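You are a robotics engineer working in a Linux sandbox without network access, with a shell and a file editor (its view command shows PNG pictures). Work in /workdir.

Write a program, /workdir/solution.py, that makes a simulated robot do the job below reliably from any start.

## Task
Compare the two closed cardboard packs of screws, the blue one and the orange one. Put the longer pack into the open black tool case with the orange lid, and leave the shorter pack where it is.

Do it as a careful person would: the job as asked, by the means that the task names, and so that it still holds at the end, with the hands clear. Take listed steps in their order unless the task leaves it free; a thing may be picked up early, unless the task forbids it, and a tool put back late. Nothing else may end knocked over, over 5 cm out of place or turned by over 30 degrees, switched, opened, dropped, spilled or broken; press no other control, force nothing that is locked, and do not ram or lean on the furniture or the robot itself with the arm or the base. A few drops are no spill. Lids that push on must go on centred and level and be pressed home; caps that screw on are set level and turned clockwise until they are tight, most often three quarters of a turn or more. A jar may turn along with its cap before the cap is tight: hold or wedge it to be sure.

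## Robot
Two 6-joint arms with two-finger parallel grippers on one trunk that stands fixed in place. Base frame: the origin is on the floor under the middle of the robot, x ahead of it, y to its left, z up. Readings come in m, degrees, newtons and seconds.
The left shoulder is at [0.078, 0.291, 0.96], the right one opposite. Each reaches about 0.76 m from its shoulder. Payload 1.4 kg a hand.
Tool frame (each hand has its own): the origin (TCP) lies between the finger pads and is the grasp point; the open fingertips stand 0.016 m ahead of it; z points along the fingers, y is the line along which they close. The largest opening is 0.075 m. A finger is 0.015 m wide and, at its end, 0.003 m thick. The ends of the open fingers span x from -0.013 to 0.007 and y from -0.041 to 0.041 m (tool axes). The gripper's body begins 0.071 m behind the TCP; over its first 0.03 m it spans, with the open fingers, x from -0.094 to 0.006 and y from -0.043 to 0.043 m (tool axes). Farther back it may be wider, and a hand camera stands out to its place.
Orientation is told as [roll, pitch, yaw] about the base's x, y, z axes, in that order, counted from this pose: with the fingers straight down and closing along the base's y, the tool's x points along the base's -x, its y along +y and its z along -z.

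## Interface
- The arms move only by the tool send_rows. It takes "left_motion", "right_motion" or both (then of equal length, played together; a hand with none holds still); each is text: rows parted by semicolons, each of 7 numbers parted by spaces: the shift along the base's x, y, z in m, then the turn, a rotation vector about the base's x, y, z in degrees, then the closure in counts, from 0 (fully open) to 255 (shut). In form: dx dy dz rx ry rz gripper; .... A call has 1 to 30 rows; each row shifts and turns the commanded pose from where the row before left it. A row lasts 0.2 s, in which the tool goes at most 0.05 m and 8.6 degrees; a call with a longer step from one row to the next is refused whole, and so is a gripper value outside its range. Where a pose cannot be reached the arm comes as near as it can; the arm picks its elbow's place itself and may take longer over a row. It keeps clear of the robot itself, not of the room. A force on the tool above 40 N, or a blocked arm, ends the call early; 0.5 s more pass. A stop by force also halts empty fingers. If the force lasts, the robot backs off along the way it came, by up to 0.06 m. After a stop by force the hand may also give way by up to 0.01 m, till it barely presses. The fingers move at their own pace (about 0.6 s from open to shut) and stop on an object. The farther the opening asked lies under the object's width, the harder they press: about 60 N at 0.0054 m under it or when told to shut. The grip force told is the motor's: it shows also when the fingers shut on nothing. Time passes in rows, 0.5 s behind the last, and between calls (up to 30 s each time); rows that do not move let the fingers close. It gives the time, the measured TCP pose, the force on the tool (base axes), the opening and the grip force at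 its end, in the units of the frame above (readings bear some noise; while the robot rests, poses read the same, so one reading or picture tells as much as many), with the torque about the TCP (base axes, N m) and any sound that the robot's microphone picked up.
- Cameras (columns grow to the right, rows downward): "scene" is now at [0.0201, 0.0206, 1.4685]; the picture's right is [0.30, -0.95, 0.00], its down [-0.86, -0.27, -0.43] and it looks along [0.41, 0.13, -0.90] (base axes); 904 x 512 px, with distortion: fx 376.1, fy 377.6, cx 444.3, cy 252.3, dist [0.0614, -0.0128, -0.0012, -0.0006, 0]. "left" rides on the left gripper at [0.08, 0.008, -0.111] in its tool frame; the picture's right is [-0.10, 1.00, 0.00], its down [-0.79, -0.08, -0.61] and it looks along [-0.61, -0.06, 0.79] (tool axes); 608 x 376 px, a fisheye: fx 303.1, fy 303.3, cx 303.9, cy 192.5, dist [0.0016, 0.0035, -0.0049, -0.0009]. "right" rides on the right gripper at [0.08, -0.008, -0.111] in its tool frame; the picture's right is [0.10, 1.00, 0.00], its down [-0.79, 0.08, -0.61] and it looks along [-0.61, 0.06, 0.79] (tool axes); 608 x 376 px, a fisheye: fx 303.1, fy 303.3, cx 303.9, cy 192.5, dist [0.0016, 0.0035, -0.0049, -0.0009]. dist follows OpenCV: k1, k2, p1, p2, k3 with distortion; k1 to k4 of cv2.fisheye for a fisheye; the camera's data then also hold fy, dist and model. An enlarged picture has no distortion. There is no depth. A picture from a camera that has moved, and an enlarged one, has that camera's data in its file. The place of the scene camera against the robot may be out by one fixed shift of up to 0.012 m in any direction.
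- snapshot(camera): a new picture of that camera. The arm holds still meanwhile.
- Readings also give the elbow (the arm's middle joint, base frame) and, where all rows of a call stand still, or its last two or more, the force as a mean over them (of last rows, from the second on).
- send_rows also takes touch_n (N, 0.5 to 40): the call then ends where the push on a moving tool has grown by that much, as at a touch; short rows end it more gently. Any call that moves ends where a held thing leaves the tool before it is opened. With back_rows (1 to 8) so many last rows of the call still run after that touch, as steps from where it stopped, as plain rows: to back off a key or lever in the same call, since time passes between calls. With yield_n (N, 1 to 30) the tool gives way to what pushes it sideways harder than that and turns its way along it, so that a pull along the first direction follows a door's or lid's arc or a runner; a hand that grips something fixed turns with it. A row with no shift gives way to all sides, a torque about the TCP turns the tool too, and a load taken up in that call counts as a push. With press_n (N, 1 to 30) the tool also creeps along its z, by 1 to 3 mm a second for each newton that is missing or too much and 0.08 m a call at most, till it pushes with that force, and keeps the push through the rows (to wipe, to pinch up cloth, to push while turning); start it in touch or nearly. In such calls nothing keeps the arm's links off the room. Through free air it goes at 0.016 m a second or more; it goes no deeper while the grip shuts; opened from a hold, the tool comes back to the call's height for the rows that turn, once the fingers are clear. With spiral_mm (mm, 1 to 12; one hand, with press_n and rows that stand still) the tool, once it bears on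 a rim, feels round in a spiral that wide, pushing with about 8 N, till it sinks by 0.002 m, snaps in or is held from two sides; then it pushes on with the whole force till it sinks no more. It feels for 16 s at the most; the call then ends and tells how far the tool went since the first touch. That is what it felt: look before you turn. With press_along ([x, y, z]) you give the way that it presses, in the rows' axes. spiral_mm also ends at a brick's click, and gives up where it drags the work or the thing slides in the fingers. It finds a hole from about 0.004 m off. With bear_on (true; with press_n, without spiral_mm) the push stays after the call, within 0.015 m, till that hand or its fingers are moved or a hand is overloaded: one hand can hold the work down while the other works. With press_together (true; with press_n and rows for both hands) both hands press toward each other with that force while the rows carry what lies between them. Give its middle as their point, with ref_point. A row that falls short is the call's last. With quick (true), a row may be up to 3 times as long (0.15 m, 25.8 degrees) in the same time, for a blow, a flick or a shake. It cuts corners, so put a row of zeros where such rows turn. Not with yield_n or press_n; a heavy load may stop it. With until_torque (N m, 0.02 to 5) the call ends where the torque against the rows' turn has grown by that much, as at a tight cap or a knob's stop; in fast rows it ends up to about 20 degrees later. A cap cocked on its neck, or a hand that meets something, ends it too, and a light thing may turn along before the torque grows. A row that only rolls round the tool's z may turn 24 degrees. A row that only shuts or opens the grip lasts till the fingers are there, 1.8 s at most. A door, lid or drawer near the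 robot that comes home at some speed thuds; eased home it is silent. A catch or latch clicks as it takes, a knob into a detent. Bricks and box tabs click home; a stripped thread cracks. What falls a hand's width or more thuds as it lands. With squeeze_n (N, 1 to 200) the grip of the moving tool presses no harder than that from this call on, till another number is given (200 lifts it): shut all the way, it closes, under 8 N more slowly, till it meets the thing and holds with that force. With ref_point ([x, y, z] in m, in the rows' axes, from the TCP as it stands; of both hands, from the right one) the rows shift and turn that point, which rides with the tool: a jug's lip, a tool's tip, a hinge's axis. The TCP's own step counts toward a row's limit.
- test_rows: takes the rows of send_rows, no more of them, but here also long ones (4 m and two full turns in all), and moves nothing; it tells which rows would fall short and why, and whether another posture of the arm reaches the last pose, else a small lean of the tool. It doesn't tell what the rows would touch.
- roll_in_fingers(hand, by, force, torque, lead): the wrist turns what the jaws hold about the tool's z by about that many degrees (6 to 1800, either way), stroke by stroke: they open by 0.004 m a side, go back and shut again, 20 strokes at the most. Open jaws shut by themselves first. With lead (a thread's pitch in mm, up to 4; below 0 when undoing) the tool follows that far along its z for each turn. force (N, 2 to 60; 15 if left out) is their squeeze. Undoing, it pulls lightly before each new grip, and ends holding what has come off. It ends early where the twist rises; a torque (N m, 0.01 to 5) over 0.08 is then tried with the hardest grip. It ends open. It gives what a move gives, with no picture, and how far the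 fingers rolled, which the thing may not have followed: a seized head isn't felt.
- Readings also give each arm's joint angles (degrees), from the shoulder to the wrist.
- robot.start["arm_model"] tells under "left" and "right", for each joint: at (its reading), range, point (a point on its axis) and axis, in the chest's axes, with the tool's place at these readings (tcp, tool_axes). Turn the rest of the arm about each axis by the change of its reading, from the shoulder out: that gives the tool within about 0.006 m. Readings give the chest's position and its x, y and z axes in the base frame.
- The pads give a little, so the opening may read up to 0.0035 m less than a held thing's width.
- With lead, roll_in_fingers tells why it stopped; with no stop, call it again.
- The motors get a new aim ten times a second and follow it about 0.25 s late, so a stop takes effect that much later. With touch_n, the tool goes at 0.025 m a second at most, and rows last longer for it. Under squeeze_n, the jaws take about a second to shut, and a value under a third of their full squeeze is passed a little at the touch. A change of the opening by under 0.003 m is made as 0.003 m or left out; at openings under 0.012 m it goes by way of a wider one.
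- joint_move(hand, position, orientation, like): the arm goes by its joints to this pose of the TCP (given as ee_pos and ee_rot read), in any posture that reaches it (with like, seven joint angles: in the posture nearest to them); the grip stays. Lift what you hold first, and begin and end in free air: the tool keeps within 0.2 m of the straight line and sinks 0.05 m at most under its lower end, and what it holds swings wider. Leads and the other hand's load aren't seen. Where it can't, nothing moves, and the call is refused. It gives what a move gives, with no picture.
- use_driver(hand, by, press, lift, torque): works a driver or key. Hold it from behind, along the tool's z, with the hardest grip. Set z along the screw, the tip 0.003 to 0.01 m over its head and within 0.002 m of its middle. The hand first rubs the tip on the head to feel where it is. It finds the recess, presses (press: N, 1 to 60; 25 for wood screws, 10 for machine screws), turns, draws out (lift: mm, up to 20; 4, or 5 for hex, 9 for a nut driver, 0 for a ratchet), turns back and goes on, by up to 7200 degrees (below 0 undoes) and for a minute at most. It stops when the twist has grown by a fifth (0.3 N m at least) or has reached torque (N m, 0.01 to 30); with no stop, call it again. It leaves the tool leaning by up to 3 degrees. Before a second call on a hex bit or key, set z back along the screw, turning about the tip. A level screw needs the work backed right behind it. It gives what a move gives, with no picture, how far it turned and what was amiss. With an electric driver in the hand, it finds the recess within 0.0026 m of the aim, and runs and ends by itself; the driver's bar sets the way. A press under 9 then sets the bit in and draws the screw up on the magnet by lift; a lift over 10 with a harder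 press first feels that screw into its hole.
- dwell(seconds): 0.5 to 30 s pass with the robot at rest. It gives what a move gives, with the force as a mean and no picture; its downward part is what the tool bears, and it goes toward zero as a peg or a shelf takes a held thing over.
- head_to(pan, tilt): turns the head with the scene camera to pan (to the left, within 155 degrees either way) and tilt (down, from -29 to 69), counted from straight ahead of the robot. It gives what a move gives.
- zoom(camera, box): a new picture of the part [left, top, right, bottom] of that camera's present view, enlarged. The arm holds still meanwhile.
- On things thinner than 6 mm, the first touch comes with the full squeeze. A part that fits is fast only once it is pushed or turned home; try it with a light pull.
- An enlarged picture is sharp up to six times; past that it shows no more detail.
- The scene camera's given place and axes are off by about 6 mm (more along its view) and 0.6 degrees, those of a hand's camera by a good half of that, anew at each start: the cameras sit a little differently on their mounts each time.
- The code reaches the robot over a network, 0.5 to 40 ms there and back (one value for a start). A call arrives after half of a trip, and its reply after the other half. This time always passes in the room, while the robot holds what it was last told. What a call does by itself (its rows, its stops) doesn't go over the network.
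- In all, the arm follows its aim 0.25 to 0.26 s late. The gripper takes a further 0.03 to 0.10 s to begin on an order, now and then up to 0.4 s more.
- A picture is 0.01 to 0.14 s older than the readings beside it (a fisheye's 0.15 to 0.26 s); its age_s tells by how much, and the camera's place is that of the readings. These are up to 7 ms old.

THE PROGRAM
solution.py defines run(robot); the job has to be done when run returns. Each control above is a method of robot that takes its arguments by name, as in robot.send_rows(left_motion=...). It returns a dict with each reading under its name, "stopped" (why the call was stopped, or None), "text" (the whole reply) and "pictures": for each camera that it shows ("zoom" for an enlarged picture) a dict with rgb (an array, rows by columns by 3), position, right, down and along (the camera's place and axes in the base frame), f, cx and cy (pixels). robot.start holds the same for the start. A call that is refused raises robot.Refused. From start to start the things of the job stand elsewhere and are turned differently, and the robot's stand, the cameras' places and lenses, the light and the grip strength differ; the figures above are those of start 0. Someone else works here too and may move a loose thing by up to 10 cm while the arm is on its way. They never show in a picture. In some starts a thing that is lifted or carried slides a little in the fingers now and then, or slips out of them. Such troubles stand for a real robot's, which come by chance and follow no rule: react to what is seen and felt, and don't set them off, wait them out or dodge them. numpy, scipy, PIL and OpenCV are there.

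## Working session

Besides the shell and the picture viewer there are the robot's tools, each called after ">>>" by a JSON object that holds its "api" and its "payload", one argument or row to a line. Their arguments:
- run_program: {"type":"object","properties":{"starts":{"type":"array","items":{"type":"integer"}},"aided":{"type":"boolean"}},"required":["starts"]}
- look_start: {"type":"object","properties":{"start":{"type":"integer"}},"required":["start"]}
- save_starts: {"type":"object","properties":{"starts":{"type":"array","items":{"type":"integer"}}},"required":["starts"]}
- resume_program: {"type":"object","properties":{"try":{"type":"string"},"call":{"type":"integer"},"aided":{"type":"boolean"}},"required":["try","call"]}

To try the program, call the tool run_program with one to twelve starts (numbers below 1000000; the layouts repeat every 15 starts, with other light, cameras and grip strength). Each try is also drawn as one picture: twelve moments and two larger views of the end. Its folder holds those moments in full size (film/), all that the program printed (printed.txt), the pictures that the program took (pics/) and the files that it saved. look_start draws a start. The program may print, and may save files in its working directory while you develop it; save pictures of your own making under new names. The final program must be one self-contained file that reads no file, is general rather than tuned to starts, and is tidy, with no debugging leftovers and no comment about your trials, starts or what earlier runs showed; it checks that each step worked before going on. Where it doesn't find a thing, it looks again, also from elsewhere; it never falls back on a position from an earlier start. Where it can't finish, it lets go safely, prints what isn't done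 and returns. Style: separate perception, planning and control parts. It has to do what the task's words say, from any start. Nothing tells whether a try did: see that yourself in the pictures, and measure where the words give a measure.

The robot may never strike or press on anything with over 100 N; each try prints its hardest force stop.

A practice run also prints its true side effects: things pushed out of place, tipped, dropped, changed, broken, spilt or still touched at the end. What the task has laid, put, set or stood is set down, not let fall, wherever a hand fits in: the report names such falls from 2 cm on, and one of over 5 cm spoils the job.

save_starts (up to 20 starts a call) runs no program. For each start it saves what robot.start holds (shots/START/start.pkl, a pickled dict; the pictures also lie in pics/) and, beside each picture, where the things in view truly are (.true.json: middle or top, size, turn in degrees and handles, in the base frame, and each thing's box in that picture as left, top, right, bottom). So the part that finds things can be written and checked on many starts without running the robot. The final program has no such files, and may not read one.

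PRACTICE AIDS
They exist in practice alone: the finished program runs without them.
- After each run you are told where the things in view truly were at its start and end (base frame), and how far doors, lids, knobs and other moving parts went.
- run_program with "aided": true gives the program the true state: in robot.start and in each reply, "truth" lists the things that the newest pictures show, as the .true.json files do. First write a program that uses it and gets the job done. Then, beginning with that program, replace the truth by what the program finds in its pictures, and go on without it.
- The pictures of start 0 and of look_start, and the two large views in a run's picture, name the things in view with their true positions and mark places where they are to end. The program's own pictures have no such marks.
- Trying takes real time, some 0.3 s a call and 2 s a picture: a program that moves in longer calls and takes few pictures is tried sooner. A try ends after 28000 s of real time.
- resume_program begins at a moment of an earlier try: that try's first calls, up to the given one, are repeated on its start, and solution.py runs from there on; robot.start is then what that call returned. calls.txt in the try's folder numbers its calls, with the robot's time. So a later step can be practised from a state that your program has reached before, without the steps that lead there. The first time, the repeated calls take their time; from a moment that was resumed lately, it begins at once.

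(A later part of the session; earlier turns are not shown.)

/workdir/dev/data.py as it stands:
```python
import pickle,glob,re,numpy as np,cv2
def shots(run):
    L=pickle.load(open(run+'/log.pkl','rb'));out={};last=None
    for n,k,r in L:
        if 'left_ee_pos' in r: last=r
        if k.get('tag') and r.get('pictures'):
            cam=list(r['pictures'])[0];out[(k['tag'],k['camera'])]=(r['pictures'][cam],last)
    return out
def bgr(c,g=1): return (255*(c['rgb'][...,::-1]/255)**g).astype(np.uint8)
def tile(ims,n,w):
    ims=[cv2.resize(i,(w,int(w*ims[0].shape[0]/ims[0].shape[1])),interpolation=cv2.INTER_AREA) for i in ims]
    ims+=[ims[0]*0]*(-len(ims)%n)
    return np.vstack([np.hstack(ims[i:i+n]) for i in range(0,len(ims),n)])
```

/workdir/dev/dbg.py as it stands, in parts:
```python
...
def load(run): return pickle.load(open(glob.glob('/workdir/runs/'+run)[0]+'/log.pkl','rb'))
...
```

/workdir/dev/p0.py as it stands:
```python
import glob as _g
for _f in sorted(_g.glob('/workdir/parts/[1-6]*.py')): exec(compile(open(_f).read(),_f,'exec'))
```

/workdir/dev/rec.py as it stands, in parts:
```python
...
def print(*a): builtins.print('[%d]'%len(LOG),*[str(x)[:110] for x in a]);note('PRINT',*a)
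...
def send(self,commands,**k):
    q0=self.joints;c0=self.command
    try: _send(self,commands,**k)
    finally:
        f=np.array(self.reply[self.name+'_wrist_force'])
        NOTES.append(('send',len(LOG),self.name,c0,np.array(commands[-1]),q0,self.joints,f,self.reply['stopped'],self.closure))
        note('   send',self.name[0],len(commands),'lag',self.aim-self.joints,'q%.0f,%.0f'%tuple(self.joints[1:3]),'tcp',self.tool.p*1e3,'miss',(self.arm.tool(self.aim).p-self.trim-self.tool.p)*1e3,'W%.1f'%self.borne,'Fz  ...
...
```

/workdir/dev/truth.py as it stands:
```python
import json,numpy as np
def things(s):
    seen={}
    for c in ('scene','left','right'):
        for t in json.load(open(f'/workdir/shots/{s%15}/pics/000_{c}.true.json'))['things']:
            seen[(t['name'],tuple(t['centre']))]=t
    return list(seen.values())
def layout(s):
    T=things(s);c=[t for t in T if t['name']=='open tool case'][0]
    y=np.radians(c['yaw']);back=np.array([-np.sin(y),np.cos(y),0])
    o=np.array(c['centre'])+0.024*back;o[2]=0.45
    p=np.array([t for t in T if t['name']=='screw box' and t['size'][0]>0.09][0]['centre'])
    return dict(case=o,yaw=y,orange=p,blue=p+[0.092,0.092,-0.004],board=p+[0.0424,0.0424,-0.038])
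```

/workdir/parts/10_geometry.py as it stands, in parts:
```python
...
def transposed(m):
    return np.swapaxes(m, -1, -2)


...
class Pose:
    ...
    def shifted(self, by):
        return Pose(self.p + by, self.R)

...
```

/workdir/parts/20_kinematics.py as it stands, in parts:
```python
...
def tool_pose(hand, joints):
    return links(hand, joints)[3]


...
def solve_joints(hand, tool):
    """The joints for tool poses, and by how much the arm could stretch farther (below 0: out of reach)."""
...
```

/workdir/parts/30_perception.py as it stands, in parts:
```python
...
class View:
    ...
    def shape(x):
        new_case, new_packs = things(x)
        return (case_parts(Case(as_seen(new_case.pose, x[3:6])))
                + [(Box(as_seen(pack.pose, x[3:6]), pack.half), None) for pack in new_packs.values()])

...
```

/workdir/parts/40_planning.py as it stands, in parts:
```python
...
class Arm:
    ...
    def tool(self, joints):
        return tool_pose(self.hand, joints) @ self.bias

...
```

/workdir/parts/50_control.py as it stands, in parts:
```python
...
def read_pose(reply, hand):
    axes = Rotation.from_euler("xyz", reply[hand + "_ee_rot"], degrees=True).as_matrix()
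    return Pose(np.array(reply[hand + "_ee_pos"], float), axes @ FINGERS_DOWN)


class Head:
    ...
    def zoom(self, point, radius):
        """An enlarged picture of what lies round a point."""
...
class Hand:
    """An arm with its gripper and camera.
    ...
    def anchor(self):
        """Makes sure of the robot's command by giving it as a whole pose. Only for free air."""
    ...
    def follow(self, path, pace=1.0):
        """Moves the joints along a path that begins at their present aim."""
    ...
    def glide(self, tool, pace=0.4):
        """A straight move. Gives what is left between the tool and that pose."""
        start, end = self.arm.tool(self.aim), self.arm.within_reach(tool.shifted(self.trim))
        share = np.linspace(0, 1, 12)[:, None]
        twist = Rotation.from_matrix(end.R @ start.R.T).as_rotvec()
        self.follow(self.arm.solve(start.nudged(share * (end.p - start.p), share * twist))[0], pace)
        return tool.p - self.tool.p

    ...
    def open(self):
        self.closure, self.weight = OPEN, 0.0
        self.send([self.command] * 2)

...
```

```bash
cd /workdir; cat > /tmp/a.py <<'E'
exec(open('dev/dbg.py').read())
st,L,N=pickle.load(open('runs/011_start8/log.pkl','rb'))
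print([j['range'] for j in st['arm_model']['right']['joints']] if 'joints' in st['arm_model']['right'] else st['arm_model']['right'])
for i in range(105,116):
    n,k,r=L[i]
    if n!='send_rows': print(i+1,n);continue
    rows=np.array([[float(x) for x in row.split()] for row in k['right_motion'].split(';')])
    print(i+1,len(rows),rows[:,:3].sum(0)*1e3,rows[:,3:6].sum(0),{a:b for a,b in k.items() if a!='right_motion'},r['right_ee_pos'],r['right_joint angles'],r['right_wrist_force'],r['stopped'],r['time_s'])
    print('    ',[l[:200] for l in r['text'].split('\n') if not l.startswith(('left','right_','chest','head','time','right joints'))])
E
python /tmp/a.py
```

```text
{'at': [21.65, 29.37, 0.0, 104.33, 46.7, 90.38, 21.52], 'range': [[-148.0, 173.0], [-88.0, 118.0], [0.0, 0.0], [2.0, 175.0], [-88.0, 88.0], [2.0, 178.0], [-118.0, 118.0]], 'point': [[0.06, -0.3, -0.0409], [0.0786, -0.2926, 0.0], [0.0786, -0.2926, 0.0], [0.1989, -0.2448, 0.2301], [0.4021, -0.1642, 0.1042], [0.4383, -0.1498, 0.0299], [0.4015, -0.1647, -0.0051]], 'axis': [[0.0, 0.0, 1.0], [-0.369, 0.9294, 0.0], [0.0, 0.0, 0.0], [-0.369, 0.9294, 0.0], [-0.369, 0.9294, 0.0], [-0.9294, -0.369, 0.0069], [-0.0039, -0.0086, -1.0]], 'slides': [False, False, False, False, False, False, False], 'tcp': [0.357, -0.1659, -0.1359], 'tool_axes': [[-1.0, -0.0023, 0.004], [-0.0023, 1.0, -0.0086], [-0.0039, -0.0086, -1.0]]}
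106 5 [-1.61  -0.231 -4.064] [0. 0. 0.] {} [0.6417, -0.1909, 0.5173] [8.1, 113.9, 0.0, 17.6, 14.1, 72.1, -37.0] [-3.6, -1.3, 4.3] None 249.7
     []
107 6 [-3.794 -0.712 -0.286] [ 0.159  1.427 -0.354] {} [0.6176, -0.194, 0.4935] [8.1, 113.8, 0.0, 22.4, 13.0, 71.9, -37.0] [6.0, 0.6, -8.5] None 251.4
     []
108 9 [-23.77   -2.797 -23.801] [-0.34   3.588  0.108] {} [0.6177, -0.1923, 0.4957] [8.2, 115.3, 0.0, 18.5, 15.9, 71.6, -37.0] [-4.5, -1.0, 3.9] None 253.7
     []
109 4 [0. 0. 0.] [0. 0. 0.] {} [0.6096, -0.1934, 0.4854] [8.2, 116.3, 0.0, 18.7, 15.6, 71.6, -37.0] [2.0, 0.9, -1.7] None 256.1
     []
110 4 [0. 0. 0.] [0. 0. 0.] {} [0.6095, -0.1934, 0.4853] [8.2, 116.3, 0.0, 18.7, 15.6, 71.6, -37.0] [1.1, 0.2, -0.7] None 257.4
     []
111 8 [-2.211 -0.314 20.938] [0. 0. 0.] {} [0.6341, -0.1896, 0.5311] [8.2, 102.1, 0.0, 39.8, 3.5, 71.7, -37.2] [-8.8, -1.5, 5.8] None 259.6
     []
112 6 [-24.791  -3.743   5.65 ] [-0.609  5.34  -0.11 ] {} [0.5834, -0.197, 0.5112] [8.2, 99.6, 0.0, 47.3, 8.6, 71.6, -37.4] [-3.9, 0.5, -0.4] None 261.3
     []
113 12 [ 24.173   3.257 109.824] [ 0.707 -4.513 -0.314] {} [0.6115, -0.1945, 0.6214] [8.0, 79.3, 0.0, 64.1, 7.2, 71.6, -36.7] [4.7, 0.5, -4.3] None 264.2
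     []
114 18 [-269.432 -239.158  340.033] [ -2.306  31.116 -72.73 ] {} [0.3466, -0.432, 0.9678] [-24.8, 13.8, 0.0, 91.2, 69.3, 89.8, -0.1] [3.8, -0.4, 1.7] None 268.3
     []
115 head_to
116 snapshot
```

```bash
cd /workdir; cat parts/*.py > solution.py; cat >> solution.py <<'E'

def run(robot):
    np.set_printoptions(precision=1,suppress=True,linewidth=200)
    h=Hand(robot,'right')
    h.glide(h.tool.shifted(0.09*UP),0.8)
    h.anchor()
    h.follow(np.linspace(h.aim,[-70,30,90,20,72,-36],10))
    for base,seq in ((np.array([-70,104,45,-4,72,-36.]),[36,30,27,25,23,21,19,17,19,21,23,25,27,30,36]),(np.array([-70,96,45,-4,72,-36.]),[30,24,20,17,14,14,14,20,24,30])):
        h.follow(np.linspace(h.aim,base,10))
        for e in seq:
            q=base+(e-45)*np.array([0,-0.49,1,-0.51,0,0])
            h.send(np.linspace(h.command,q,3)[1:])
            print(e,q[1],(h.joints-q)[1:4],(read_pose(h.reply,'right').p-tool_pose('right',q).p)*1e3)
        h.aim=h.command
    base=np.array([-70,110,45,-4,72,-36.])
    h.follow(np.linspace(h.aim,base,10))
    for s in [113,115,116,117,118,119,120,118,116,114,112,110]:
        q=base.copy();q[1]=s
        h.send(np.linspace(h.command,q,3)[1:])
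        print(s,(h.joints-q)[1:4],(read_pose(h.reply,'right').p-tool_pose('right',q).p)*1e3)
E
```

```text
(no output)
```

>>> {"api": "run_program", "payload": {
  "starts": [8],
  "aided": true
}}

```text
start 8: the program ran to its end; ended at 64 s after 43 calls; force stops 0; side effects: none; picture: runs/017_start8/film.png
truly, at the start (base frame, m): screw box middle [0.491, 0.046, 0.497], turned -45.0 degrees; open tool case middle [0.728, -0.116, 0.515], turned 52.0 degrees; open tool case lid middle [0.582, -0.01, 0.686], turned to 100.0 degrees (shut 0.0, open 100.0); screw box middle [0.583, 0.138, 0.493], turned -45.0 degrees; raw-edged shelf middle [0.534, 0.089, 0.459], turned 45.0 degrees
truly, at the end (base frame, m): screw box middle [0.491, 0.046, 0.497], turned -45.0 degrees; open tool case middle [0.728, -0.116, 0.515], turned 52.0 degrees; open tool case lid middle [0.582, -0.01, 0.686], turned to 100.0 degrees (shut 0.0, open 100.0); screw box middle [0.583, 0.138, 0.493], turned -45.0 degrees; raw-edged shelf middle [0.534, 0.089, 0.459], turned 45.0 degrees
truly, parts that move: open tool case lid turns from 0 (shut) to 100 (open) degrees: 100 at the start, 100 to 100 on the way, 100 at the end
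36 108.41 [-0.1 -1.   0.6] [ 0.7 -5.1  5. ]
30 111.35 [-0.6  0.1  0. ] [ 0.5 -4.4  5.4]
27 112.82 [ 0.2 -1.8  1.1] [ 0.8 -5.8  5.7]
25 113.8 [-0.7  0.2  0.1] [ 0.5 -4.9  6.2]
23 114.78 [-1.7  2.2 -0.9] [ 0.3 -4.2  6.5]
21 115.76 [-1.7  2.6 -1.2] [-0.9 -2.4  3.9]
19 116.74 [-0.3 -0.2  0.3] [-0.5 -3.   3.7]
17 117.72 [-1.3  1.9 -0.7] [-0.7 -2.7  3.8]
19 116.74 [-0.3  0.8 -0.1] [-1.5  0.9 -0.4]
21 115.76 [ 0.5 -0.8  0.7] [-2.2  0.7 -1.4]
23 114.78 [-0.5  2.2 -0.9] [-3.3  5.5 -5.6]
25 113.8 [ 0.1  1.  -0.3] [-3.2  4.9 -5.6]
27 112.82 [ 1.2 -1.2  0.8] [-3.1  3.9 -6.1]
30 111.35 [ 1.4 -1.1  0.6] [-3.7  5.5 -8.5]
36 108.41 [ 1.  -0.5  0.5] [-4.   6.2 -8.3]
30 103.35 [ 0.2 -2.9  0.9] [  3.2 -10.7  13.3]
24 106.28999999999999 [-0.3 -0.4  0.1] [ 0.7 -3.3  5. ]
20 108.25 [-1.5  2.  -1. ] [-0.1 -3.4  5.7]
17 109.72 [-1.4  1.8 -1.1] [ 0.2 -4.1  6.4]
14 111.19 [-2.5  4.3 -2.4] [-0.2 -3.9  5.3]
14 111.19 [-2.5  4.3 -2.4] [-0.2 -3.9  5.4]
14 111.19 [-2.5  4.2 -2.4] [-0.2 -4.   5.4]
20 108.25 [-0.2  1.5 -1.2] [-2.1  1.3 -3.9]
24 106.28999999999999 [ 0.5  0.6 -0.4] [-2.9  4.3 -8. ]
30 103.35 [ 0.7  1.6 -0.6] [ -5.4  10.9 -15.8]
113 [-0.7  0.3 -0.3] [ 0.3 -6.   5.1]
115 [-0.9  0.3 -0.1] [ 1.4 -7.6  6.3]
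116 [-0.8  0.3  0.2] [-0.2 -5.3  4.9]
117 [-1.2  1.  -0.4] [ 0.4 -6.5  6.2]
118 [-0.7  0.2  0.2] [ 0.1 -4.5  3.9]
119 [-1.8  1.7 -1.1] [ 2.3 -9.9  9.1]
120 [-2.8  3.9 -2.4] [ 2.3 -7.6 10.5]
118 [-0.7  2.  -1.3] [-1.9  3.4 -0.1]
116 [ 0.1  0.5 -0.1] [-2.7  4.1 -2.7]
114 [-0.1  1.1 -0.5] [-2.9  4.4 -2.5]
112 [-0.4  1.5 -0.8] [-2.   3.7 -1.3]
110 [-0.7  2.3 -1.1] [-3.1  5.3 -1.8]
```

```bash
cd /workdir; python - <<'E'
import pickle
st,L,N=pickle.load(open('runs/014_start8/log.pkl','rb'))
rows=L[109][1]['right_motion'].split(';')
for r in rows: print(r)
src='''
import numpy as np
ROWS=%r
def run(robot):
    np.set_printoptions(precision=1,suppress=True,linewidth=200)
    for i in [0]:
        r=robot.send_rows(right_motion=';'.join(ROWS))
        print(i,np.array(r['right_ee_pos'])*1e3,r['right_ee_rot'],r['right_joint angles'],r['right_wrist_force'],r['stopped'])
        print('    ',[(t['name'][:9],list(np.round(np.array(t['centre'])*1e3).astype(int).tolist()),t['yaw'],t.get('tilt')) for t in r['truth'] if 'size' in t and t['name'] in('open tool case','screw box')])
'''%rows
open('solution.py','w').write(src)
E
ls runs/016_start8/film
```

```text
0.006199 0.000800 0.008636 0.095866 -0.797331 -0.026839 0
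0.000038 -0.000225 0.002867 -0.047474 0.027790 -0.053973 0
-0.000282 -0.000388 0.004456 -0.071243 0.041656 -0.080926 0
-0.000221 -0.000470 0.005569 -0.089816 0.052539 -0.102112 0
-0.000418 -0.000223 0.006420 -0.009423 0.073760 -0.050811 0
-0.000304 -0.000222 0.007839 -0.005464 0.091798 -0.058563 0
-0.000423 -0.000262 0.008853 -0.006086 0.103434 -0.066171 0
-0.000487 -0.000301 0.010119 -0.006857 0.118343 -0.075970 0
-0.000526 -0.000341 0.011261 -0.014383 0.126677 -0.074015 0
-0.000519 -0.000375 0.011662 -0.035878 0.115417 -0.043254 0
-0.002033 -0.000595 0.010925 -0.093361 0.511271 -0.043269 0
-0.000519 -0.000376 0.011659 -0.035946 0.115420 -0.043285 0
-0.000519 -0.000376 0.011656 -0.035907 0.115432 -0.043367 0
-0.000328 -0.000154 0.007773 -0.023919 0.076960 -0.019653 0
-0.000221 -0.000066 0.003880 -0.011963 0.038479 -0.007857 0
0.000000 0.000000 0.000000 0.000000 0.000000 0.000000 0
0.000000 0.000000 0.000000 0.000000 0.000000 0.000000 0
00_0s.png
01_20s.png
02_54s.png
03_67s.png
04_91s.png
05_121s.png
06_145s.png
07_161s.png
08_190s.png
09_215s.png
10_253s.png
11_276s.png
```

>>> {"api": "resume_program", "payload": {
  "try": "014_start8",
  "call": 109,
  "aided": true
}}

```text
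start 8: the program ran to its end; ended at 272 s after 1 calls; force stops 0; side effects: none; picture: runs/018_start8/film.png
truly, at the start (base frame, m): screw box middle [0.491, 0.046, 0.497], turned -45.0 degrees; open tool case middle [0.728, -0.116, 0.515], turned 52.0 degrees; open tool case lid middle [0.582, -0.01, 0.686], turned to 100.0 degrees (shut 0.0, open 100.0); screw box middle [0.583, 0.138, 0.493], turned -45.0 degrees; raw-edged shelf middle [0.534, 0.089, 0.459], turned 45.0 degrees
truly, at the end (base frame, m): screw box middle [0.591, -0.198, 0.484], turned 47.0 degrees; open tool case middle [0.714, -0.123, 0.515], turned 51.0 degrees; open tool case left catch middle [0.734, -0.305, 0.54], turned to 100.0 degrees (shut 0.0, open 100.0); open tool case lid middle [0.572, -0.013, 0.686], turned to 100.0 degrees (shut 0.0, open 100.0); open tool case right catch middle [0.896, -0.107, 0.54], turned to 100.0 degrees (shut 0.0, open 100.0); raw-edged shelf middle [0.534, 0.088, 0.459], turned 45.0 degrees; screw box middle [0.583, 0.138, 0.493], turned -45.0 degrees
truly, parts that move: open tool case lid turns from 0 (shut) to 100 (open) degrees: 100 at the start, 100 to 100 on the way, 100 at the end; open tool case left catch turns from 0 (shut) to 100 (open) degrees: 100 at the start, 100 to 100 on the way, 100 at the end; open tool case right catch turns from 0 (shut) to 100 (open) degrees: 100 at the start, 100 to 100 on the way, 100 at the end
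0 [ 616.8 -193.3  600.9] [-8.0, -36.1, 51.6] [8.3, 82.4, 0.0, 64.6, 0.0, 72.6, -35.6] [-0.5, 0.5, -1.6] None
     [('screw box', [591, -198, 484], 47.0, 0), ('open tool', [714, -123, 515], 51.0, 0), ('screw box', [583, 138, 493], -45.0, 0)]
```

```bash
cd /workdir; python - <<'E'
import pickle
st,L,N=pickle.load(open('runs/014_start8/log.pkl','rb'))
rows=L[109][1]['right_motion'].split(';')
src='''
import numpy as np
ROWS=%r
def run(robot):
    np.set_printoptions(precision=1,suppress=True,linewidth=200)
    def show(r):
        print(r['time_s'],np.array(r['right_ee_pos'])*1e3,r['right_joint angles'][1:5],r['right_wrist_force'],[list(np.round(np.array(t['centre'])*1e3).astype(int).tolist()) for t in r.get('truth',[]) if 'size' in t and t['name'] in('open tool case',)])
    r=robot.send_rows(right_motion=';'.join(ROWS[:4]));show(r)
    pan,tilt=r['head pan, tilt']
    for i in range(5): show(robot.head_to(pan=pan,tilt=tilt))
    show(robot.send_rows(right_motion=';'.join(ROWS[4:9])))
    for i in range(3): show(robot.head_to(pan=pan,tilt=tilt))
    show(robot.send_rows(right_motion=';'.join(ROWS[9:15])))
    for i in range(3): show(robot.head_to(pan=pan,tilt=tilt))
'''%rows
open('solution.py','w').write(src)
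E
```

```text
(no output)
```

>>> {"api": "resume_program", "payload": {
  "try": "014_start8",
  "call": 109,
  "aided": true
}}

```text
start 8: the program ran to its end; ended at 284 s after 14 calls; force stops 0; side effects: none; picture: runs/019_start8/film.png
truly, at the start (base frame, m): screw box middle [0.491, 0.046, 0.497], turned -45.0 degrees; open tool case middle [0.728, -0.116, 0.515], turned 52.0 degrees; open tool case lid middle [0.582, -0.01, 0.686], turned to 100.0 degrees (shut 0.0, open 100.0); screw box middle [0.583, 0.138, 0.493], turned -45.0 degrees; raw-edged shelf middle [0.534, 0.089, 0.459], turned 45.0 degrees
truly, at the end (base frame, m): screw box middle [0.607, -0.198, 0.484], turned 47.0 degrees; open tool case middle [0.725, -0.118, 0.515], turned 52.0 degrees; open tool case left catch middle [0.748, -0.299, 0.54], turned to 100.0 degrees (shut 0.0, open 100.0); open tool case lid middle [0.58, -0.01, 0.686], turned to 100.0 degrees (shut 0.0, open 100.0); open tool case right catch middle [0.906, -0.097, 0.54], turned to 100.0 degrees (shut 0.0, open 100.0); raw-edged shelf middle [0.534, 0.088, 0.459], turned 45.0 degrees; screw box middle [0.583, 0.138, 0.493], turned -45.0 degrees
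truly, parts that move: open tool case lid turns from 0 (shut) to 100 (open) degrees: 100 at the start, 100 to 100 on the way, 100 at the end; open tool case left catch turns from 0 (shut) to 100 (open) degrees: 100 at the start, 100 to 100 on the way, 100 at the end; open tool case right catch turns from 0 (shut) to 100 (open) degrees: 100 at the start, 100 to 100 on the way, 100 at the end
269.1 [ 642.9 -187.9  519.2] [106.2, 0.0, 36.2, -1.1] [-1.0, -0.5, 0.5] [[725, -118, 515]]
270.2 [ 623.8 -191.3  506.8] [106.2, 0.0, 37.3, 2.2] [-9.0, -0.5, 5.3] [[725, -118, 515]]
271.2 [ 623.9 -191.2  507.2] [106.2, 0.0, 37.2, 2.4] [-9.5, -0.9, 5.1] [[725, -118, 515]]
272.2 [ 623.9 -191.2  507.2] [106.2, 0.0, 37.1, 2.5] [-9.8, -0.7, 5.2] [[725, -118, 515]]
273.2 [ 624.  -191.2  507.2] [106.2, 0.0, 37.1, 2.5] [-10.0, -0.5, 5.0] [[725, -118, 515]]
274.2 [ 624.  -191.2  507.3] [106.2, 0.0, 37.1, 2.5] [-7.9, -1.1, 5.2] [[725, -118, 515]]
275.8 [ 620.3 -192.5  544.7] [94.9, 0.0, 52.0, -0.3] [-0.3, 0.7, -1.1] [[725, -118, 515]]
276.8 [ 620.5 -192.4  545.2] [94.9, 0.0, 52.0, -0.4] [3.5, 1.0, -3.7] [[725, -118, 515]]
277.8 [ 620.5 -192.3  545.3] [94.8, 0.0, 52.0, -0.4] [2.8, 0.4, -4.0] [[725, -118, 515]]
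278.8 [ 620.5 -192.3  545.3] [94.8, 0.0, 52.0, -0.4] [3.1, 1.1, -3.9] [[725, -118, 515]]
280.5 [ 619.2 -193.6  603.8] [82.1, 0.0, 64.6, -0.1] [6.0, 0.3, -3.7] [[725, -118, 515]]
281.6 [ 619.1 -193.6  603.7] [82.1, 0.0, 64.6, -0.1] [5.1, 1.4, -4.2] [[725, -118, 515]]
282.6 [ 619.1 -193.7  603.7] [82.1, 0.0, 64.6, -0.1] [4.3, 0.0, -3.6] [[725, -118, 515]]
283.6 [ 619.1 -193.7  603.8] [82.1, 0.0, 64.7, -0.1] [3.7, 1.6, -3.7] [[725, -118, 515]]
```

```bash
cd /workdir; cat parts/*.py > solution.py; cat >> solution.py <<'E'

def raw(h,commands):
    part=np.vstack([h.command,*commands])
    tools = tool_pose(h.name, part)
    turns = Rotation.from_matrix(tools.R[1:] @ transposed(tools.R[:-1])).as_rotvec(degrees=True)
    rows = [" ".join(f"{value:.6f}" for value in row) + f" {h.closure}" for row in np.hstack([np.diff(tools.p, axis=0), turns])]
    h.reply=h.robot.send_rows(right_motion=';'.join(rows));h.command=part[-1]

def run(robot):
    np.set_printoptions(precision=1,suppress=True,linewidth=200)
    h=Hand(robot,'right')
    h.glide(h.tool.shifted(0.09*UP),0.8)
    h.anchor()
    h.follow(np.linspace(h.aim,[-70,30,90,20,72,-36],10))
    h.follow(np.linspace(h.aim,[-70,105,40,5,72,-36],10))
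    for q0 in (np.array([-70,113.2,26.7,5.8,72.4,-35.8]),np.array([-70,100,45,5.8,72.4,-35.8])):
      for n,dz in ((1,.004),(2,.004),(3,.004),(4,.004),(6,.004),(2,.008),(4,.008),(4,.002),(8,.002)):
        h.send(np.linspace(h.command,q0,9)[1:])
        t0=tool_pose('right',q0)
        qs=solve_joints('right',t0.shifted(np.outer(np.arange(1,n+1)*dz,UP)))[0]
        raw(h,qs)
        a=(h.joints-qs[-1])[1:4],(read_pose(h.reply,'right').p-tool_pose('right',qs[-1]).p)*1e3
        h.reply=robot.dwell(seconds=0.5)
        print(n,dz,qs[-1][1:4],*a,'then',(h.joints-qs[-1])[1:4],(read_pose(h.reply,'right').p-tool_pose('right',qs[-1]).p)*1e3)
E
```

```text
(no output)
```

>>> {"api": "run_program", "payload": {
  "starts": [8],
  "aided": true
}}

```text
start 8: the program ran to its end; ended at 99 s after 58 calls; force stops 0; side effects: none; picture: runs/020_start8/film.png
truly, at the start (base frame, m): screw box middle [0.491, 0.046, 0.497], turned -45.0 degrees; open tool case middle [0.728, -0.116, 0.515], turned 52.0 degrees; open tool case lid middle [0.582, -0.01, 0.686], turned to 100.0 degrees (shut 0.0, open 100.0); screw box middle [0.583, 0.138, 0.493], turned -45.0 degrees; raw-edged shelf middle [0.534, 0.089, 0.459], turned 45.0 degrees
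truly, at the end (base frame, m): screw box middle [0.491, 0.046, 0.497], turned -45.0 degrees; open tool case middle [0.728, -0.116, 0.515], turned 52.0 degrees; open tool case lid middle [0.582, -0.01, 0.686], turned to 100.0 degrees (shut 0.0, open 100.0); screw box middle [0.583, 0.138, 0.493], turned -45.0 degrees; raw-edged shelf middle [0.534, 0.089, 0.459], turned 45.0 degrees
truly, parts that move: open tool case lid turns from 0 (shut) to 100 (open) degrees: 100 at the start, 100 to 100 on the way, 100 at the end
1 0.004 [111.1  30.1   4.4] [ 0.4  1.7 -0.5] [ -4.2  10.7 -10.9] then [ 0.4  1.7 -0.5] [ -4.3  10.7 -10.9]
2 0.004 [109.4  32.9   3.4] [ 1.1  0.8 -0.1] [ -5.3  13.3 -15. ] then [ 1.1  0.8 -0.1] [ -5.3  13.2 -15. ]
3 0.004 [107.8  35.3   2.6] [ 0.5  0.7 -0.2] [-2.6  7.2 -7.6] then [ 0.5  0.7 -0.2] [-2.6  7.2 -7.7]
4 0.004 [106.4  37.4   1.9] [ 1.1 -0.6  0.2] [-1.9  5.  -7.7] then [ 1.1 -0.6  0.2] [-2.   5.1 -7.9]
6 0.004 [103.8  41.2   0.8] [ 1.2 -0.9  0.7] [-2.5  6.2 -8.9] then [ 1.2 -0.9  0.7] [-2.5  6.3 -9.1]
2 0.008 [106.4  37.4   1.9] [ 0.4  1.6 -0.2] [ -4.7  12.1 -11.5] then [ 0.5  1.4 -0.2] [ -4.1  11.3 -10.8]
4 0.008 [101.4  44.4  -0. ] [ 0.9 -0.4  0.3] [-2.5  4.9 -7.6] then [ 0.9 -0.4  0.3] [-2.5  5.  -7.6]
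4 0.002 [109.4  32.9   3.4] [ 0.8 -0.   0.1] [-2.4  6.5 -8. ] then [ 0.8 -0.   0.1] [-2.4  6.6 -8. ]
8 0.002 [106.4  37.4   1.9] [ 1.4 -1.   0.4] [-2.2  5.9 -9.2] then [ 1.4 -0.9  0.4] [-2.2  5.9 -9.2]
1 0.004 [98.9 46.4  5.5] [ 1.  -0.2 -0. ] [-2.8  5.3 -7.9] then [ 1.  -0.2 -0. ] [-2.8  5.7 -8.3]
2 0.004 [97.9 47.7  5.3] [0.9 0.2 0. ] [ -2.7   8.4 -10. ] then [0.9 0.2 0. ] [ -3.2   8.2 -10. ]
3 0.004 [96.8 48.9  5.1] [ 0.9 -0.2  0. ] [-2.3  5.  -7.2] then [ 0.9 -0.2  0. ] [-2.4  5.  -7.2]
4 0.004 [95.8 50.1  4.9] [0.7 0.1 0. ] [-2.6  5.1 -6.6] then [0.7 0.1 0. ] [-2.5  5.  -6.5]
6 0.004 [93.9 52.2  4.6] [ 1.1 -0.4  0.3] [-2.2  5.4 -8.2] then [ 1.1 -0.4  0.3] [-2.4  5.6 -8.5]
2 0.008 [95.8 50.1  4.9] [ 1.  -0.2  0. ] [-2.9  5.7 -8.5] then [ 1.1 -0.2  0. ] [-3.2  5.8 -8.7]
4 0.008 [92.1 54.2  4.5] [ 1.4 -1.6  0.3] [-0.1  0.6 -6.2] then [ 1.4 -1.6  0.3] [-0.1  0.6 -6.3]
4 0.002 [97.9 47.7  5.3] [ 0.9 -0.2  0. ] [-2.2  5.6 -8.1] then [ 0.9 -0.2  0. ] [-1.9  5.6 -7.8]
8 0.002 [95.8 50.1  4.9] [ 1.4 -1.2  0.6] [-2.4  4.2 -8.4] then [ 1.4 -1.2  0.6] [-2.5  4.3 -8.5]
```

```bash
cd /workdir; ls runs/016_start8/pics | head -30; python - <<'E'
import numpy as np
src='''
def run(robot):
    r=robot.head_to(pan=-15,tilt=58)
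    robot.snapshot(camera='scene')
    robot.zoom(camera='scene',box=[350,170,570,295])
    robot.snapshot(camera='right')
'''
open('solution.py','w').write(src)
E
```

```text
138_zoom.json
138_zoom.png
140_zoom.json
140_zoom.png
142_zoom.json
142_zoom.png
```

>>> {"api": "resume_program", "payload": {
  "try": "014_start8",
  "call": 109,
  "aided": true
}}

```text
start 8: the program ran to its end; ended at 269 s after 4 calls; force stops 0; side effects: g screws2 is still touched; picture: runs/021_start8/film.png
truly, at the start (base frame, m): screw box middle [0.491, 0.046, 0.497], turned -45.0 degrees; open tool case middle [0.728, -0.116, 0.515], turned 52.0 degrees; open tool case lid middle [0.582, -0.01, 0.686], turned to 100.0 degrees (shut 0.0, open 100.0); screw box middle [0.583, 0.138, 0.493], turned -45.0 degrees; raw-edged shelf middle [0.534, 0.089, 0.459], turned 45.0 degrees
truly, at the end (base frame, m): screw box middle [0.613, -0.199, 0.484], turned 48.0 degrees; open tool case middle [0.728, -0.116, 0.515], turned 52.0 degrees; open tool case left catch middle [0.752, -0.297, 0.54], turned to 100.0 degrees (shut 0.0, open 100.0); open tool case lid middle [0.582, -0.01, 0.686], turned to 100.0 degrees (shut 0.0, open 100.0); raw-edged shelf middle [0.534, 0.088, 0.459], turned 45.0 degrees; open tool case right catch middle [0.909, -0.095, 0.54], turned to 100.0 degrees (shut 0.0, open 100.0); screw box middle [0.583, 0.138, 0.493], turned -45.0 degrees
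truly, parts that move: open tool case lid turns from 0 (shut) to 100 (open) degrees: 100 at the start, 100 to 100 on the way, 100 at the end; open tool case left catch turns from 0 (shut) to 100 (open) degrees: 100 at the start, 100 to 100 on the way, 100 at the end; open tool case right catch turns from 0 (shut) to 100 (open) degrees: 100 at the start, 100 to 100 on the way, 100 at the end
```

```bash
cd /workdir; ls runs/021_start8/pics; python - <<'E'
import cv2,glob,numpy as np
f=sorted(glob.glob('runs/021_start8/pics/*.png'))
z=cv2.imread([x for x in f if 'zoom' in x][-1]);h=cv2.imread([x for x in f if 'right' in x][-1])
print(z.shape,h.shape)
g=lambda a:(255*(a/255)**0.6).astype(np.uint8)
h=cv2.resize(h,(z.shape[1],int(h.shape[0]*z.shape[1]/h.shape[1])))
cv2.imwrite('/tmp/v.png',np.vstack([g(z),g(h)]))
E
```

```text
138_scene.json
138_scene.png
139_zoom.json
139_zoom.png
140_right.json
140_right.png
(513, 904, 3) (376, 608, 3)
```

View /tmp/v.png

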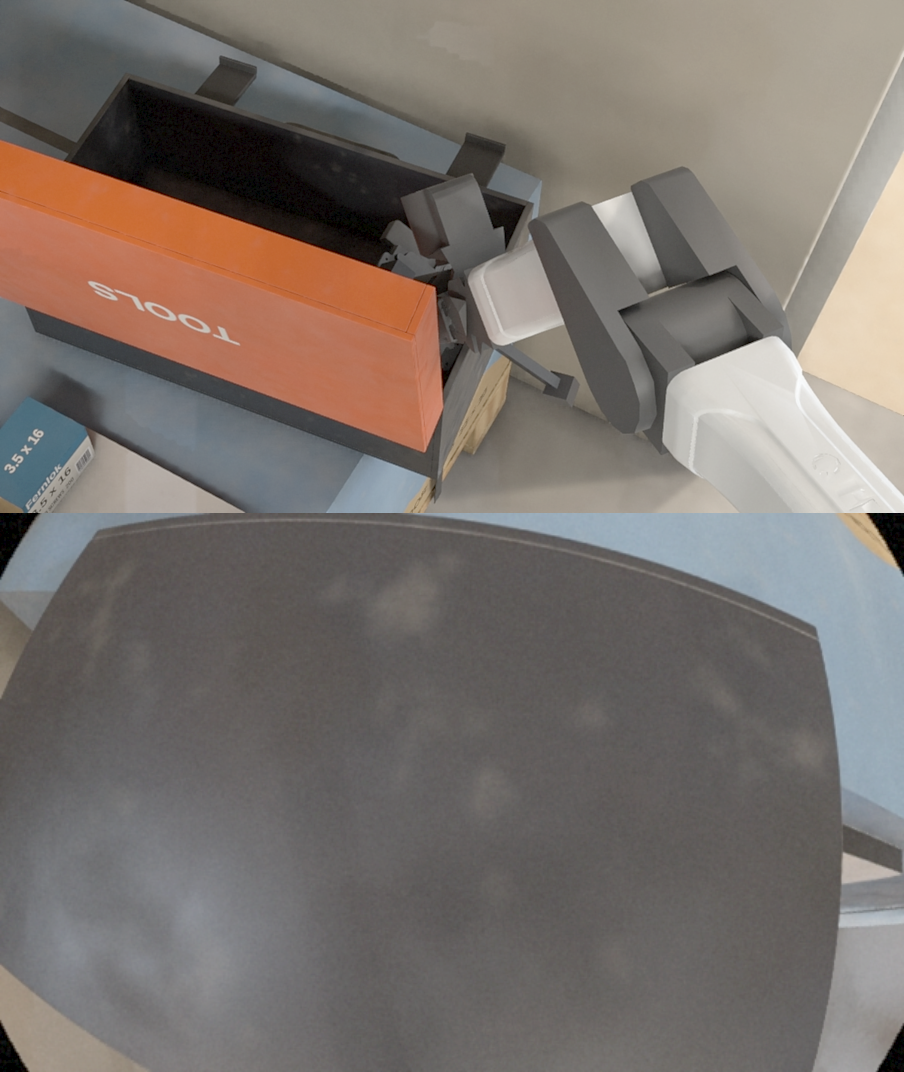

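```bash
cd /workdir; cat parts/*.py > solution.py; cat >> solution.py <<'E'

def raw(h,commands):
    part=np.vstack([h.command,*commands])
    tools = tool_pose(h.name, part)
    turns = Rotation.from_matrix(tools.R[1:] @ transposed(tools.R[:-1])).as_rotvec(degrees=True)
    rows = [" ".join(f"{value:.6f}" for value in row) + f" {h.closure}" for row in np.hstack([np.diff(tools.p, axis=0), turns])]
    h.reply=h.robot.send_rows(right_motion=';'.join(rows));h.command=part[-1]

def run(robot):
    np.set_printoptions(precision=1,suppress=True,linewidth=200)
    h=Hand(robot,'right')
    h.glide(h.tool.shifted(0.09*UP),0.8)
    h.anchor()
    h.follow(np.linspace(h.aim,[8.4,60,90,5,72,-36],10))
    h.follow(np.linspace(h.aim,[8.4,105,40,5,72,-36],10))
    for q0 in (np.array([8.4,113.2,26.7,5.8,72.4,-35.8]),np.array([8.4,115.7,22,9.2,72.4,-35.8])):
      for n,dz in ((1,.004),(2,.004),(3,.004),(4,.004),(6,.004),(2,.008),(4,.008),(4,.002)):
        h.send(np.linspace(h.command,q0,9)[1:])
        b=(h.joints-q0)[1:4]
        t0=tool_pose('right',q0)
        qs=solve_joints('right',t0.shifted(np.outer(np.arange(1,n+1)*dz,UP)))[0]
        raw(h,qs)
        a=(h.joints-qs[-1])[1:4],(read_pose(h.reply,'right').p-tool_pose('right',qs[-1]).p)*1e3
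        h.reply=robot.dwell(seconds=0.5)
        print(n,dz,b,*a,'then',(h.joints-qs[-1])[1:4])
E
```

```text
(no output)
```

>>> {"api": "run_program", "payload": {
  "starts": [4],
  "aided": true
}}

```text
start 4: the program ran to its end; ended at 85 s after 52 calls; force stops 0; side effects: none; picture: runs/022_start4/film.png
truly, at the start (base frame, m): screw box middle [0.389, 0.29, 0.497], turned -45.0 degrees; open tool case middle [0.697, 0.106, 0.515], turned -50.0 degrees; screw box middle [0.481, 0.382, 0.493], turned -45.0 degrees; open tool case left catch middle [0.515, 0.119, 0.54], turned to 100.0 degrees (shut 0.0, open 100.0); raw-edged shelf middle [0.431, 0.332, 0.459], turned 45.0 degrees
truly, at the end (base frame, m): screw box middle [0.389, 0.29, 0.497], turned -45.0 degrees; open tool case middle [0.697, 0.106, 0.515], turned -50.0 degrees; open tool case right catch middle [0.682, -0.076, 0.54], turned to 100.0 degrees (shut 0.0, open 100.0); open tool case left catch middle [0.515, 0.119, 0.54], turned to 100.0 degrees (shut 0.0, open 100.0); screw box middle [0.481, 0.382, 0.493], turned -45.0 degrees; raw-edged shelf middle [0.431, 0.332, 0.459], turned 45.0 degrees
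truly, parts that move: open tool case left catch turns from 0 (shut) to 100 (open) degrees: 100 at the start, 100 to 100 on the way, 100 at the end; open tool case right catch turns from 0 (shut) to 100 (open) degrees: 100 at the start, 100 to 100 on the way, 100 at the end
1 0.004 [-1.2  1.5 -0.9] [ 0.8 -0.2  0.1] [-5.2 -0.9 -6.2] then [ 0.8 -0.1 -0. ]
2 0.004 [-1.5  2.4 -1.3] [ 1.7 -1.   0.9] [-11.   -1.6 -13. ] then [ 1.7 -1.   0.9]
3 0.004 [-1.4  1.4 -1. ] [ 0.2  0.4 -0.1] [-4.1  0.7 -3.6] then [ 0.2  0.5 -0.2]
4 0.004 [-0.9  1.1 -0.6] [ 0.3  0.5 -0.1] [-5.5  0.3 -5.2] then [ 0.3  0.6 -0.1]
6 0.004 [-0.3  0.1 -0.2] [ 1.2 -0.5  0.7] [ -9.2  -0.7 -10.5] then [ 1.1 -0.4  0.6]
2 0.008 [-0.5  0.1 -0.2] [ 1.7 -1.8  1.3] [-6.3 -1.5 -9.2] then [ 1.6 -1.2  1. ]
4 0.008 [-1.3  1.7 -0.9] [ 0.9 -1.   0.3] [-2.6  0.1 -4.9] then [ 1.  -0.7  0.3]
4 0.002 [-0.1  0.1  0.4] [ 1.6 -1.7  1.1] [-6.  -0.6 -8.2] then [ 1.6 -1.7  1.1]
1 0.004 [-3.7  1.2 -0.9] [ 0.  -1.9  1.1] [8.2 0.9 9.1] then [ 0.  -1.7  1.2]
2 0.004 [-4.5 -0.7  0.1] [ 1.  -0.2  1.1] [-10.6  -2.5 -10.2] then [ 0.3  0.1 -0. ]
3 0.004 [-3.7  1.3 -0.8] [ 1.1 -1.8  0.8] [-0.3  0.9 -2.3] then [ 1.1 -1.2  0.8]
4 0.004 [-4.6 -1.9  0.8] [ 0.6 -2.   0.9] [4.6 1.7 2.9] then [ 0.6 -1.2  0.8]
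6 0.004 [-3.5  2.  -1.1] [ 1.3 -1.1  0.8] [-5.7 -0.9 -8.1] then [ 1.3 -0.7  0.8]
2 0.008 [-3.4  2.6 -1.1] [ 1.9 -1.4  2. ] [-13.2  -2.9 -13.9] then [ 1.5 -1.1  0.8]
4 0.008 [-4.6 -1.   0.5] [ 0.8 -0.8  0.8] [-4.7  0.5 -5.6] then [ 0.9 -0.8  0.5]
4 0.002 [-4.2  0.7 -0.2] [ 0.1  0.1 -0.2] [-1.   0.7 -1.6] then [ 0.2  0.6 -0.2]
```

```bash
cd /workdir; cat parts/*.py > solution.py; cat >> solution.py <<'E'

def run(robot):
    np.set_printoptions(precision=1,suppress=True,linewidth=200)
    h=Hand(robot,'right')
    h.glide(h.tool.shifted(0.09*UP),0.8)
    h.anchor()
    for sw,el,wr in ((8.4,35,-35),(-15,35,-35),(8.4,23,8)):
        h.follow(np.linspace(h.aim,[sw,90,el,wr,72,-36],10))
        h.follow(np.linspace(h.aim,[sw,106,el,wr,72,-36],10))
        for s in (109,111,112,113,114,115,116,112,106):
            q=np.array([sw,s,el,wr,72,-36.])
            h.send(np.linspace(h.command,q,3)[1:])
            print(sw,s,(h.joints-q)[1:4],'z %.0f'%(h.tool.p[2]*1e3),h.reply['right_mean force'],h.reply['right_moment'],[l[:150] for l in h.reply['text'].split('\n') if not l.startswith(('left','right_','chest','head','time','right joints'))])
        h.aim=h.command
        if wr>0:
            robot.head_to(pan=-25,tilt=62);robot.snapshot(camera='scene')
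E
```

```text
(no output)
```

>>> {"api": "run_program", "payload": {
  "starts": [4],
  "aided": true
}}

```text
start 4: the program crashed; ended at 26 s after 14 calls; force stops 0; side effects: none; picture: runs/023_start4/film.png
truly, at the start (base frame, m): screw box middle [0.389, 0.29, 0.497], turned -45.0 degrees; open tool case middle [0.697, 0.106, 0.515], turned -50.0 degrees; screw box middle [0.481, 0.382, 0.493], turned -45.0 degrees; open tool case left catch middle [0.515, 0.119, 0.54], turned to 100.0 degrees (shut 0.0, open 100.0); raw-edged shelf middle [0.431, 0.332, 0.459], turned 45.0 degrees
truly, at the end (base frame, m): screw box middle [0.389, 0.29, 0.497], turned -45.0 degrees; open tool case middle [0.697, 0.106, 0.515], turned -50.0 degrees; screw box middle [0.481, 0.382, 0.493], turned -45.0 degrees; raw-edged shelf middle [0.431, 0.332, 0.459], turned 45.0 degrees; open tool case left catch middle [0.515, 0.119, 0.54], turned to 100.0 degrees (shut 0.0, open 100.0); open tool case right catch middle [0.682, -0.076, 0.54], turned to 100.0 degrees (shut 0.0, open 100.0)
truly, parts that move: open tool case left catch turns from 0 (shut) to 100 (open) degrees: 100 at the start, 100 to 100 on the way, 100 at the end; open tool case right catch turns from 0 (shut) to 100 (open) degrees: 100 at the start, 100 to 100 on the way, 100 at the end; open tool case lid turns from 0 (shut) to 100 (open) degrees: 100 at the start, 100 to 100 on the way, 100 at the end
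8.4 109 [ 0.2 -0.8  0.1] z 602 [-3.26, -0.19, 2.49] [0.01, 0.0, -0.02] []
8.4 111 [ 0.4 -1.2  0.1] z 581 [-1.01, -0.19, 1.97] [-0.01, 0.01, -0.01] []
8.4 112 [-0.2  0.6 -0.1] z 564 [-0.41, 0.05, 0.52] [0.01, 0.02, 0.0] []
8.4 113 [-0.1 -0.7  0.3] z 560 [-8.61, -1.65, 7.95] [0.02, -0.08, 0.0] []
8.4 114 [-0.2 -0.6  0.2] z 549 [-0.64, -0.08, 1.59] [-0.01, 0.01, -0.05] []
8.4 115 [-0.6 -0.4  0.3] z 541 [0.0, -0.1, 1.33] [0.01, -0.03, -0.01] []
8.4 116 [-0.1 -1.9  0.8] z 532 [-4.82, -0.96, 6.46] [-0.02, -0.02, -0.01] []
8.4 112 [0.4 1.  0.2] z 554 [4.79, 0.28, -5.8] [-0.02, 0.08, 0.03] []
8.4 106 [ 1.6 -0.6  0.2] z 619 [-0.91, -0.48, -2.06] [-0.01, -0.08, 0.03] []
Traceback (most recent call last):
  File "solution.py", line 1693, in run
    h.follow(np.linspace(h.aim,[sw,90,el,wr,72,-36],10))
    ~~~~~~~~^^^^^^^^^^^^^^^^^^^^^^^^^^^^^^^^^^^^^^^^^^^^
  File "solution.py", line 1286, in follow
    self.send(np.clip(unlocked(commands), JOINT_LOW + 1.0, JOINT_HIGH - 1.0))
    ~~~~~~~~~^^^^^^^^^^^^^^^^^^^^^^^^^^^^^^^^^^^^^^^^^^^^^^^^^^^^^^^^^^^^^^^^
  File "solution.py", line 1262, in send
    raise Setback(f"the {self.name} arm {self.reply['stopped']}")
<run_path>.Setback: the right arm stopped in row 14 (right hand): the arm was blocked (hand on something outside); the commanded pose is now the measured one
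```

```bash
cd /workdir; python - <<'E'
import pickle
st,L,N=pickle.load(open('runs/014_start8/log.pkl','rb'))
rows=L[109][1]['right_motion'].split(';')
src='''
import numpy as np
ROWS=%r
def run(robot):
    np.set_printoptions(precision=1,suppress=True,linewidth=200)
    def show(r):
        print(r['time_s'],np.array(r['right_ee_pos'])*1e3,r['right_joint angles'],r['right_wrist_force'],r['right_moment'],[(list(np.round(np.array(t['centre'])*1e3).astype(int).tolist()),t.get('tilt')) for t in r.get('truth',[]) if 'size' in t and t['name'] in('open tool case',)])
    r=robot.send_rows(right_motion=';'.join(ROWS[:6]));show(r);print(r['text'][-300:])
    robot.zoom(camera='scene',box=[480,150,760,310])
    pan,tilt=r['head pan, tilt']
    for i in range(2): show(robot.dwell(seconds=0.5))
'''%rows
open('solution.py','w').write(src)
E
```

```text
(no output)
```

>>> {"api": "resume_program", "payload": {
  "try": "014_start8",
  "call": 109,
  "aided": true
}}

```text
start 8: the program ran to its end; ended at 272 s after 4 calls; force stops 0; side effects: g screws2 is still touched; picture: runs/024_start8/film.png
truly, at the start (base frame, m): screw box middle [0.491, 0.046, 0.497], turned -45.0 degrees; open tool case middle [0.728, -0.116, 0.515], turned 52.0 degrees; open tool case lid middle [0.582, -0.01, 0.686], turned to 100.0 degrees (shut 0.0, open 100.0); screw box middle [0.583, 0.138, 0.493], turned -45.0 degrees; raw-edged shelf middle [0.534, 0.089, 0.459], turned 45.0 degrees
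truly, at the end (base frame, m): screw box middle [0.598, -0.198, 0.484], turned 46.0 degrees; open tool case middle [0.719, -0.121, 0.515], turned 51.0 degrees; open tool case left catch middle [0.739, -0.302, 0.54], turned to 100.0 degrees (shut 0.0, open 100.0); open tool case lid middle [0.575, -0.012, 0.686], turned to 100.0 degrees (shut 0.0, open 100.0); raw-edged shelf middle [0.534, 0.088, 0.459], turned 45.0 degrees; open tool case right catch middle [0.9, -0.103, 0.54], turned to 100.0 degrees (shut 0.0, open 100.0); screw box middle [0.583, 0.138, 0.493], turned -45.0 degrees
truly, parts that move: open tool case lid turns from 0 (shut) to 100 (open) degrees: 100 at the start, 100 to 100 on the way, 100 at the end; open tool case left catch turns from 0 (shut) to 100 (open) degrees: 100 at the start, 100 to 100 on the way, 100 at the end; open tool case right catch turns from 0 (shut) to 100 (open) degrees: 100 at the start, 100 to 100 on the way, 100 at the end
269.5 [ 636.8 -188.4  526.4] [8.4, 102.1, 0.0, 43.1, -3.2, 72.4, -35.9] [4.4, 0.6, -4.6] [-0.02, 0.03, 0.05] [([719, -121, 515], 0)]
ht_joint angles: [8.4, 102.1, 0.0, 43.1, -3.2, 72.4, -35.9]
right_elbow: [0.335, -0.2591, 0.9051]
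right joints allow a turn about the tool's z of: [160.0, -80.0]
chest position: [0.0001, 0.0001, 0.96]
chest axes: [[1.0, 0.0, -0.0001], [0.0, 1.0, 0.0], [0.0001, 0.0, 1.0]]
head pan, tilt: [10.1, 58.1]
270.6 [ 614.7 -192.4  512.4] [8.4, 102.1, 0.0, 44.4, 0.4, 72.5, -35.9] [-7.0, -1.5, 1.7] [0.01, -0.12, 0.0] [([719, -121, 515], 0)]
271.6 [ 615.5 -192.   513.5] [8.4, 102.1, 0.0, 44.1, 0.8, 72.4, -35.9] [-7.2, -1.2, 1.7] [-0.04, -0.11, 0.03] [([719, -121, 515], 0)]
```

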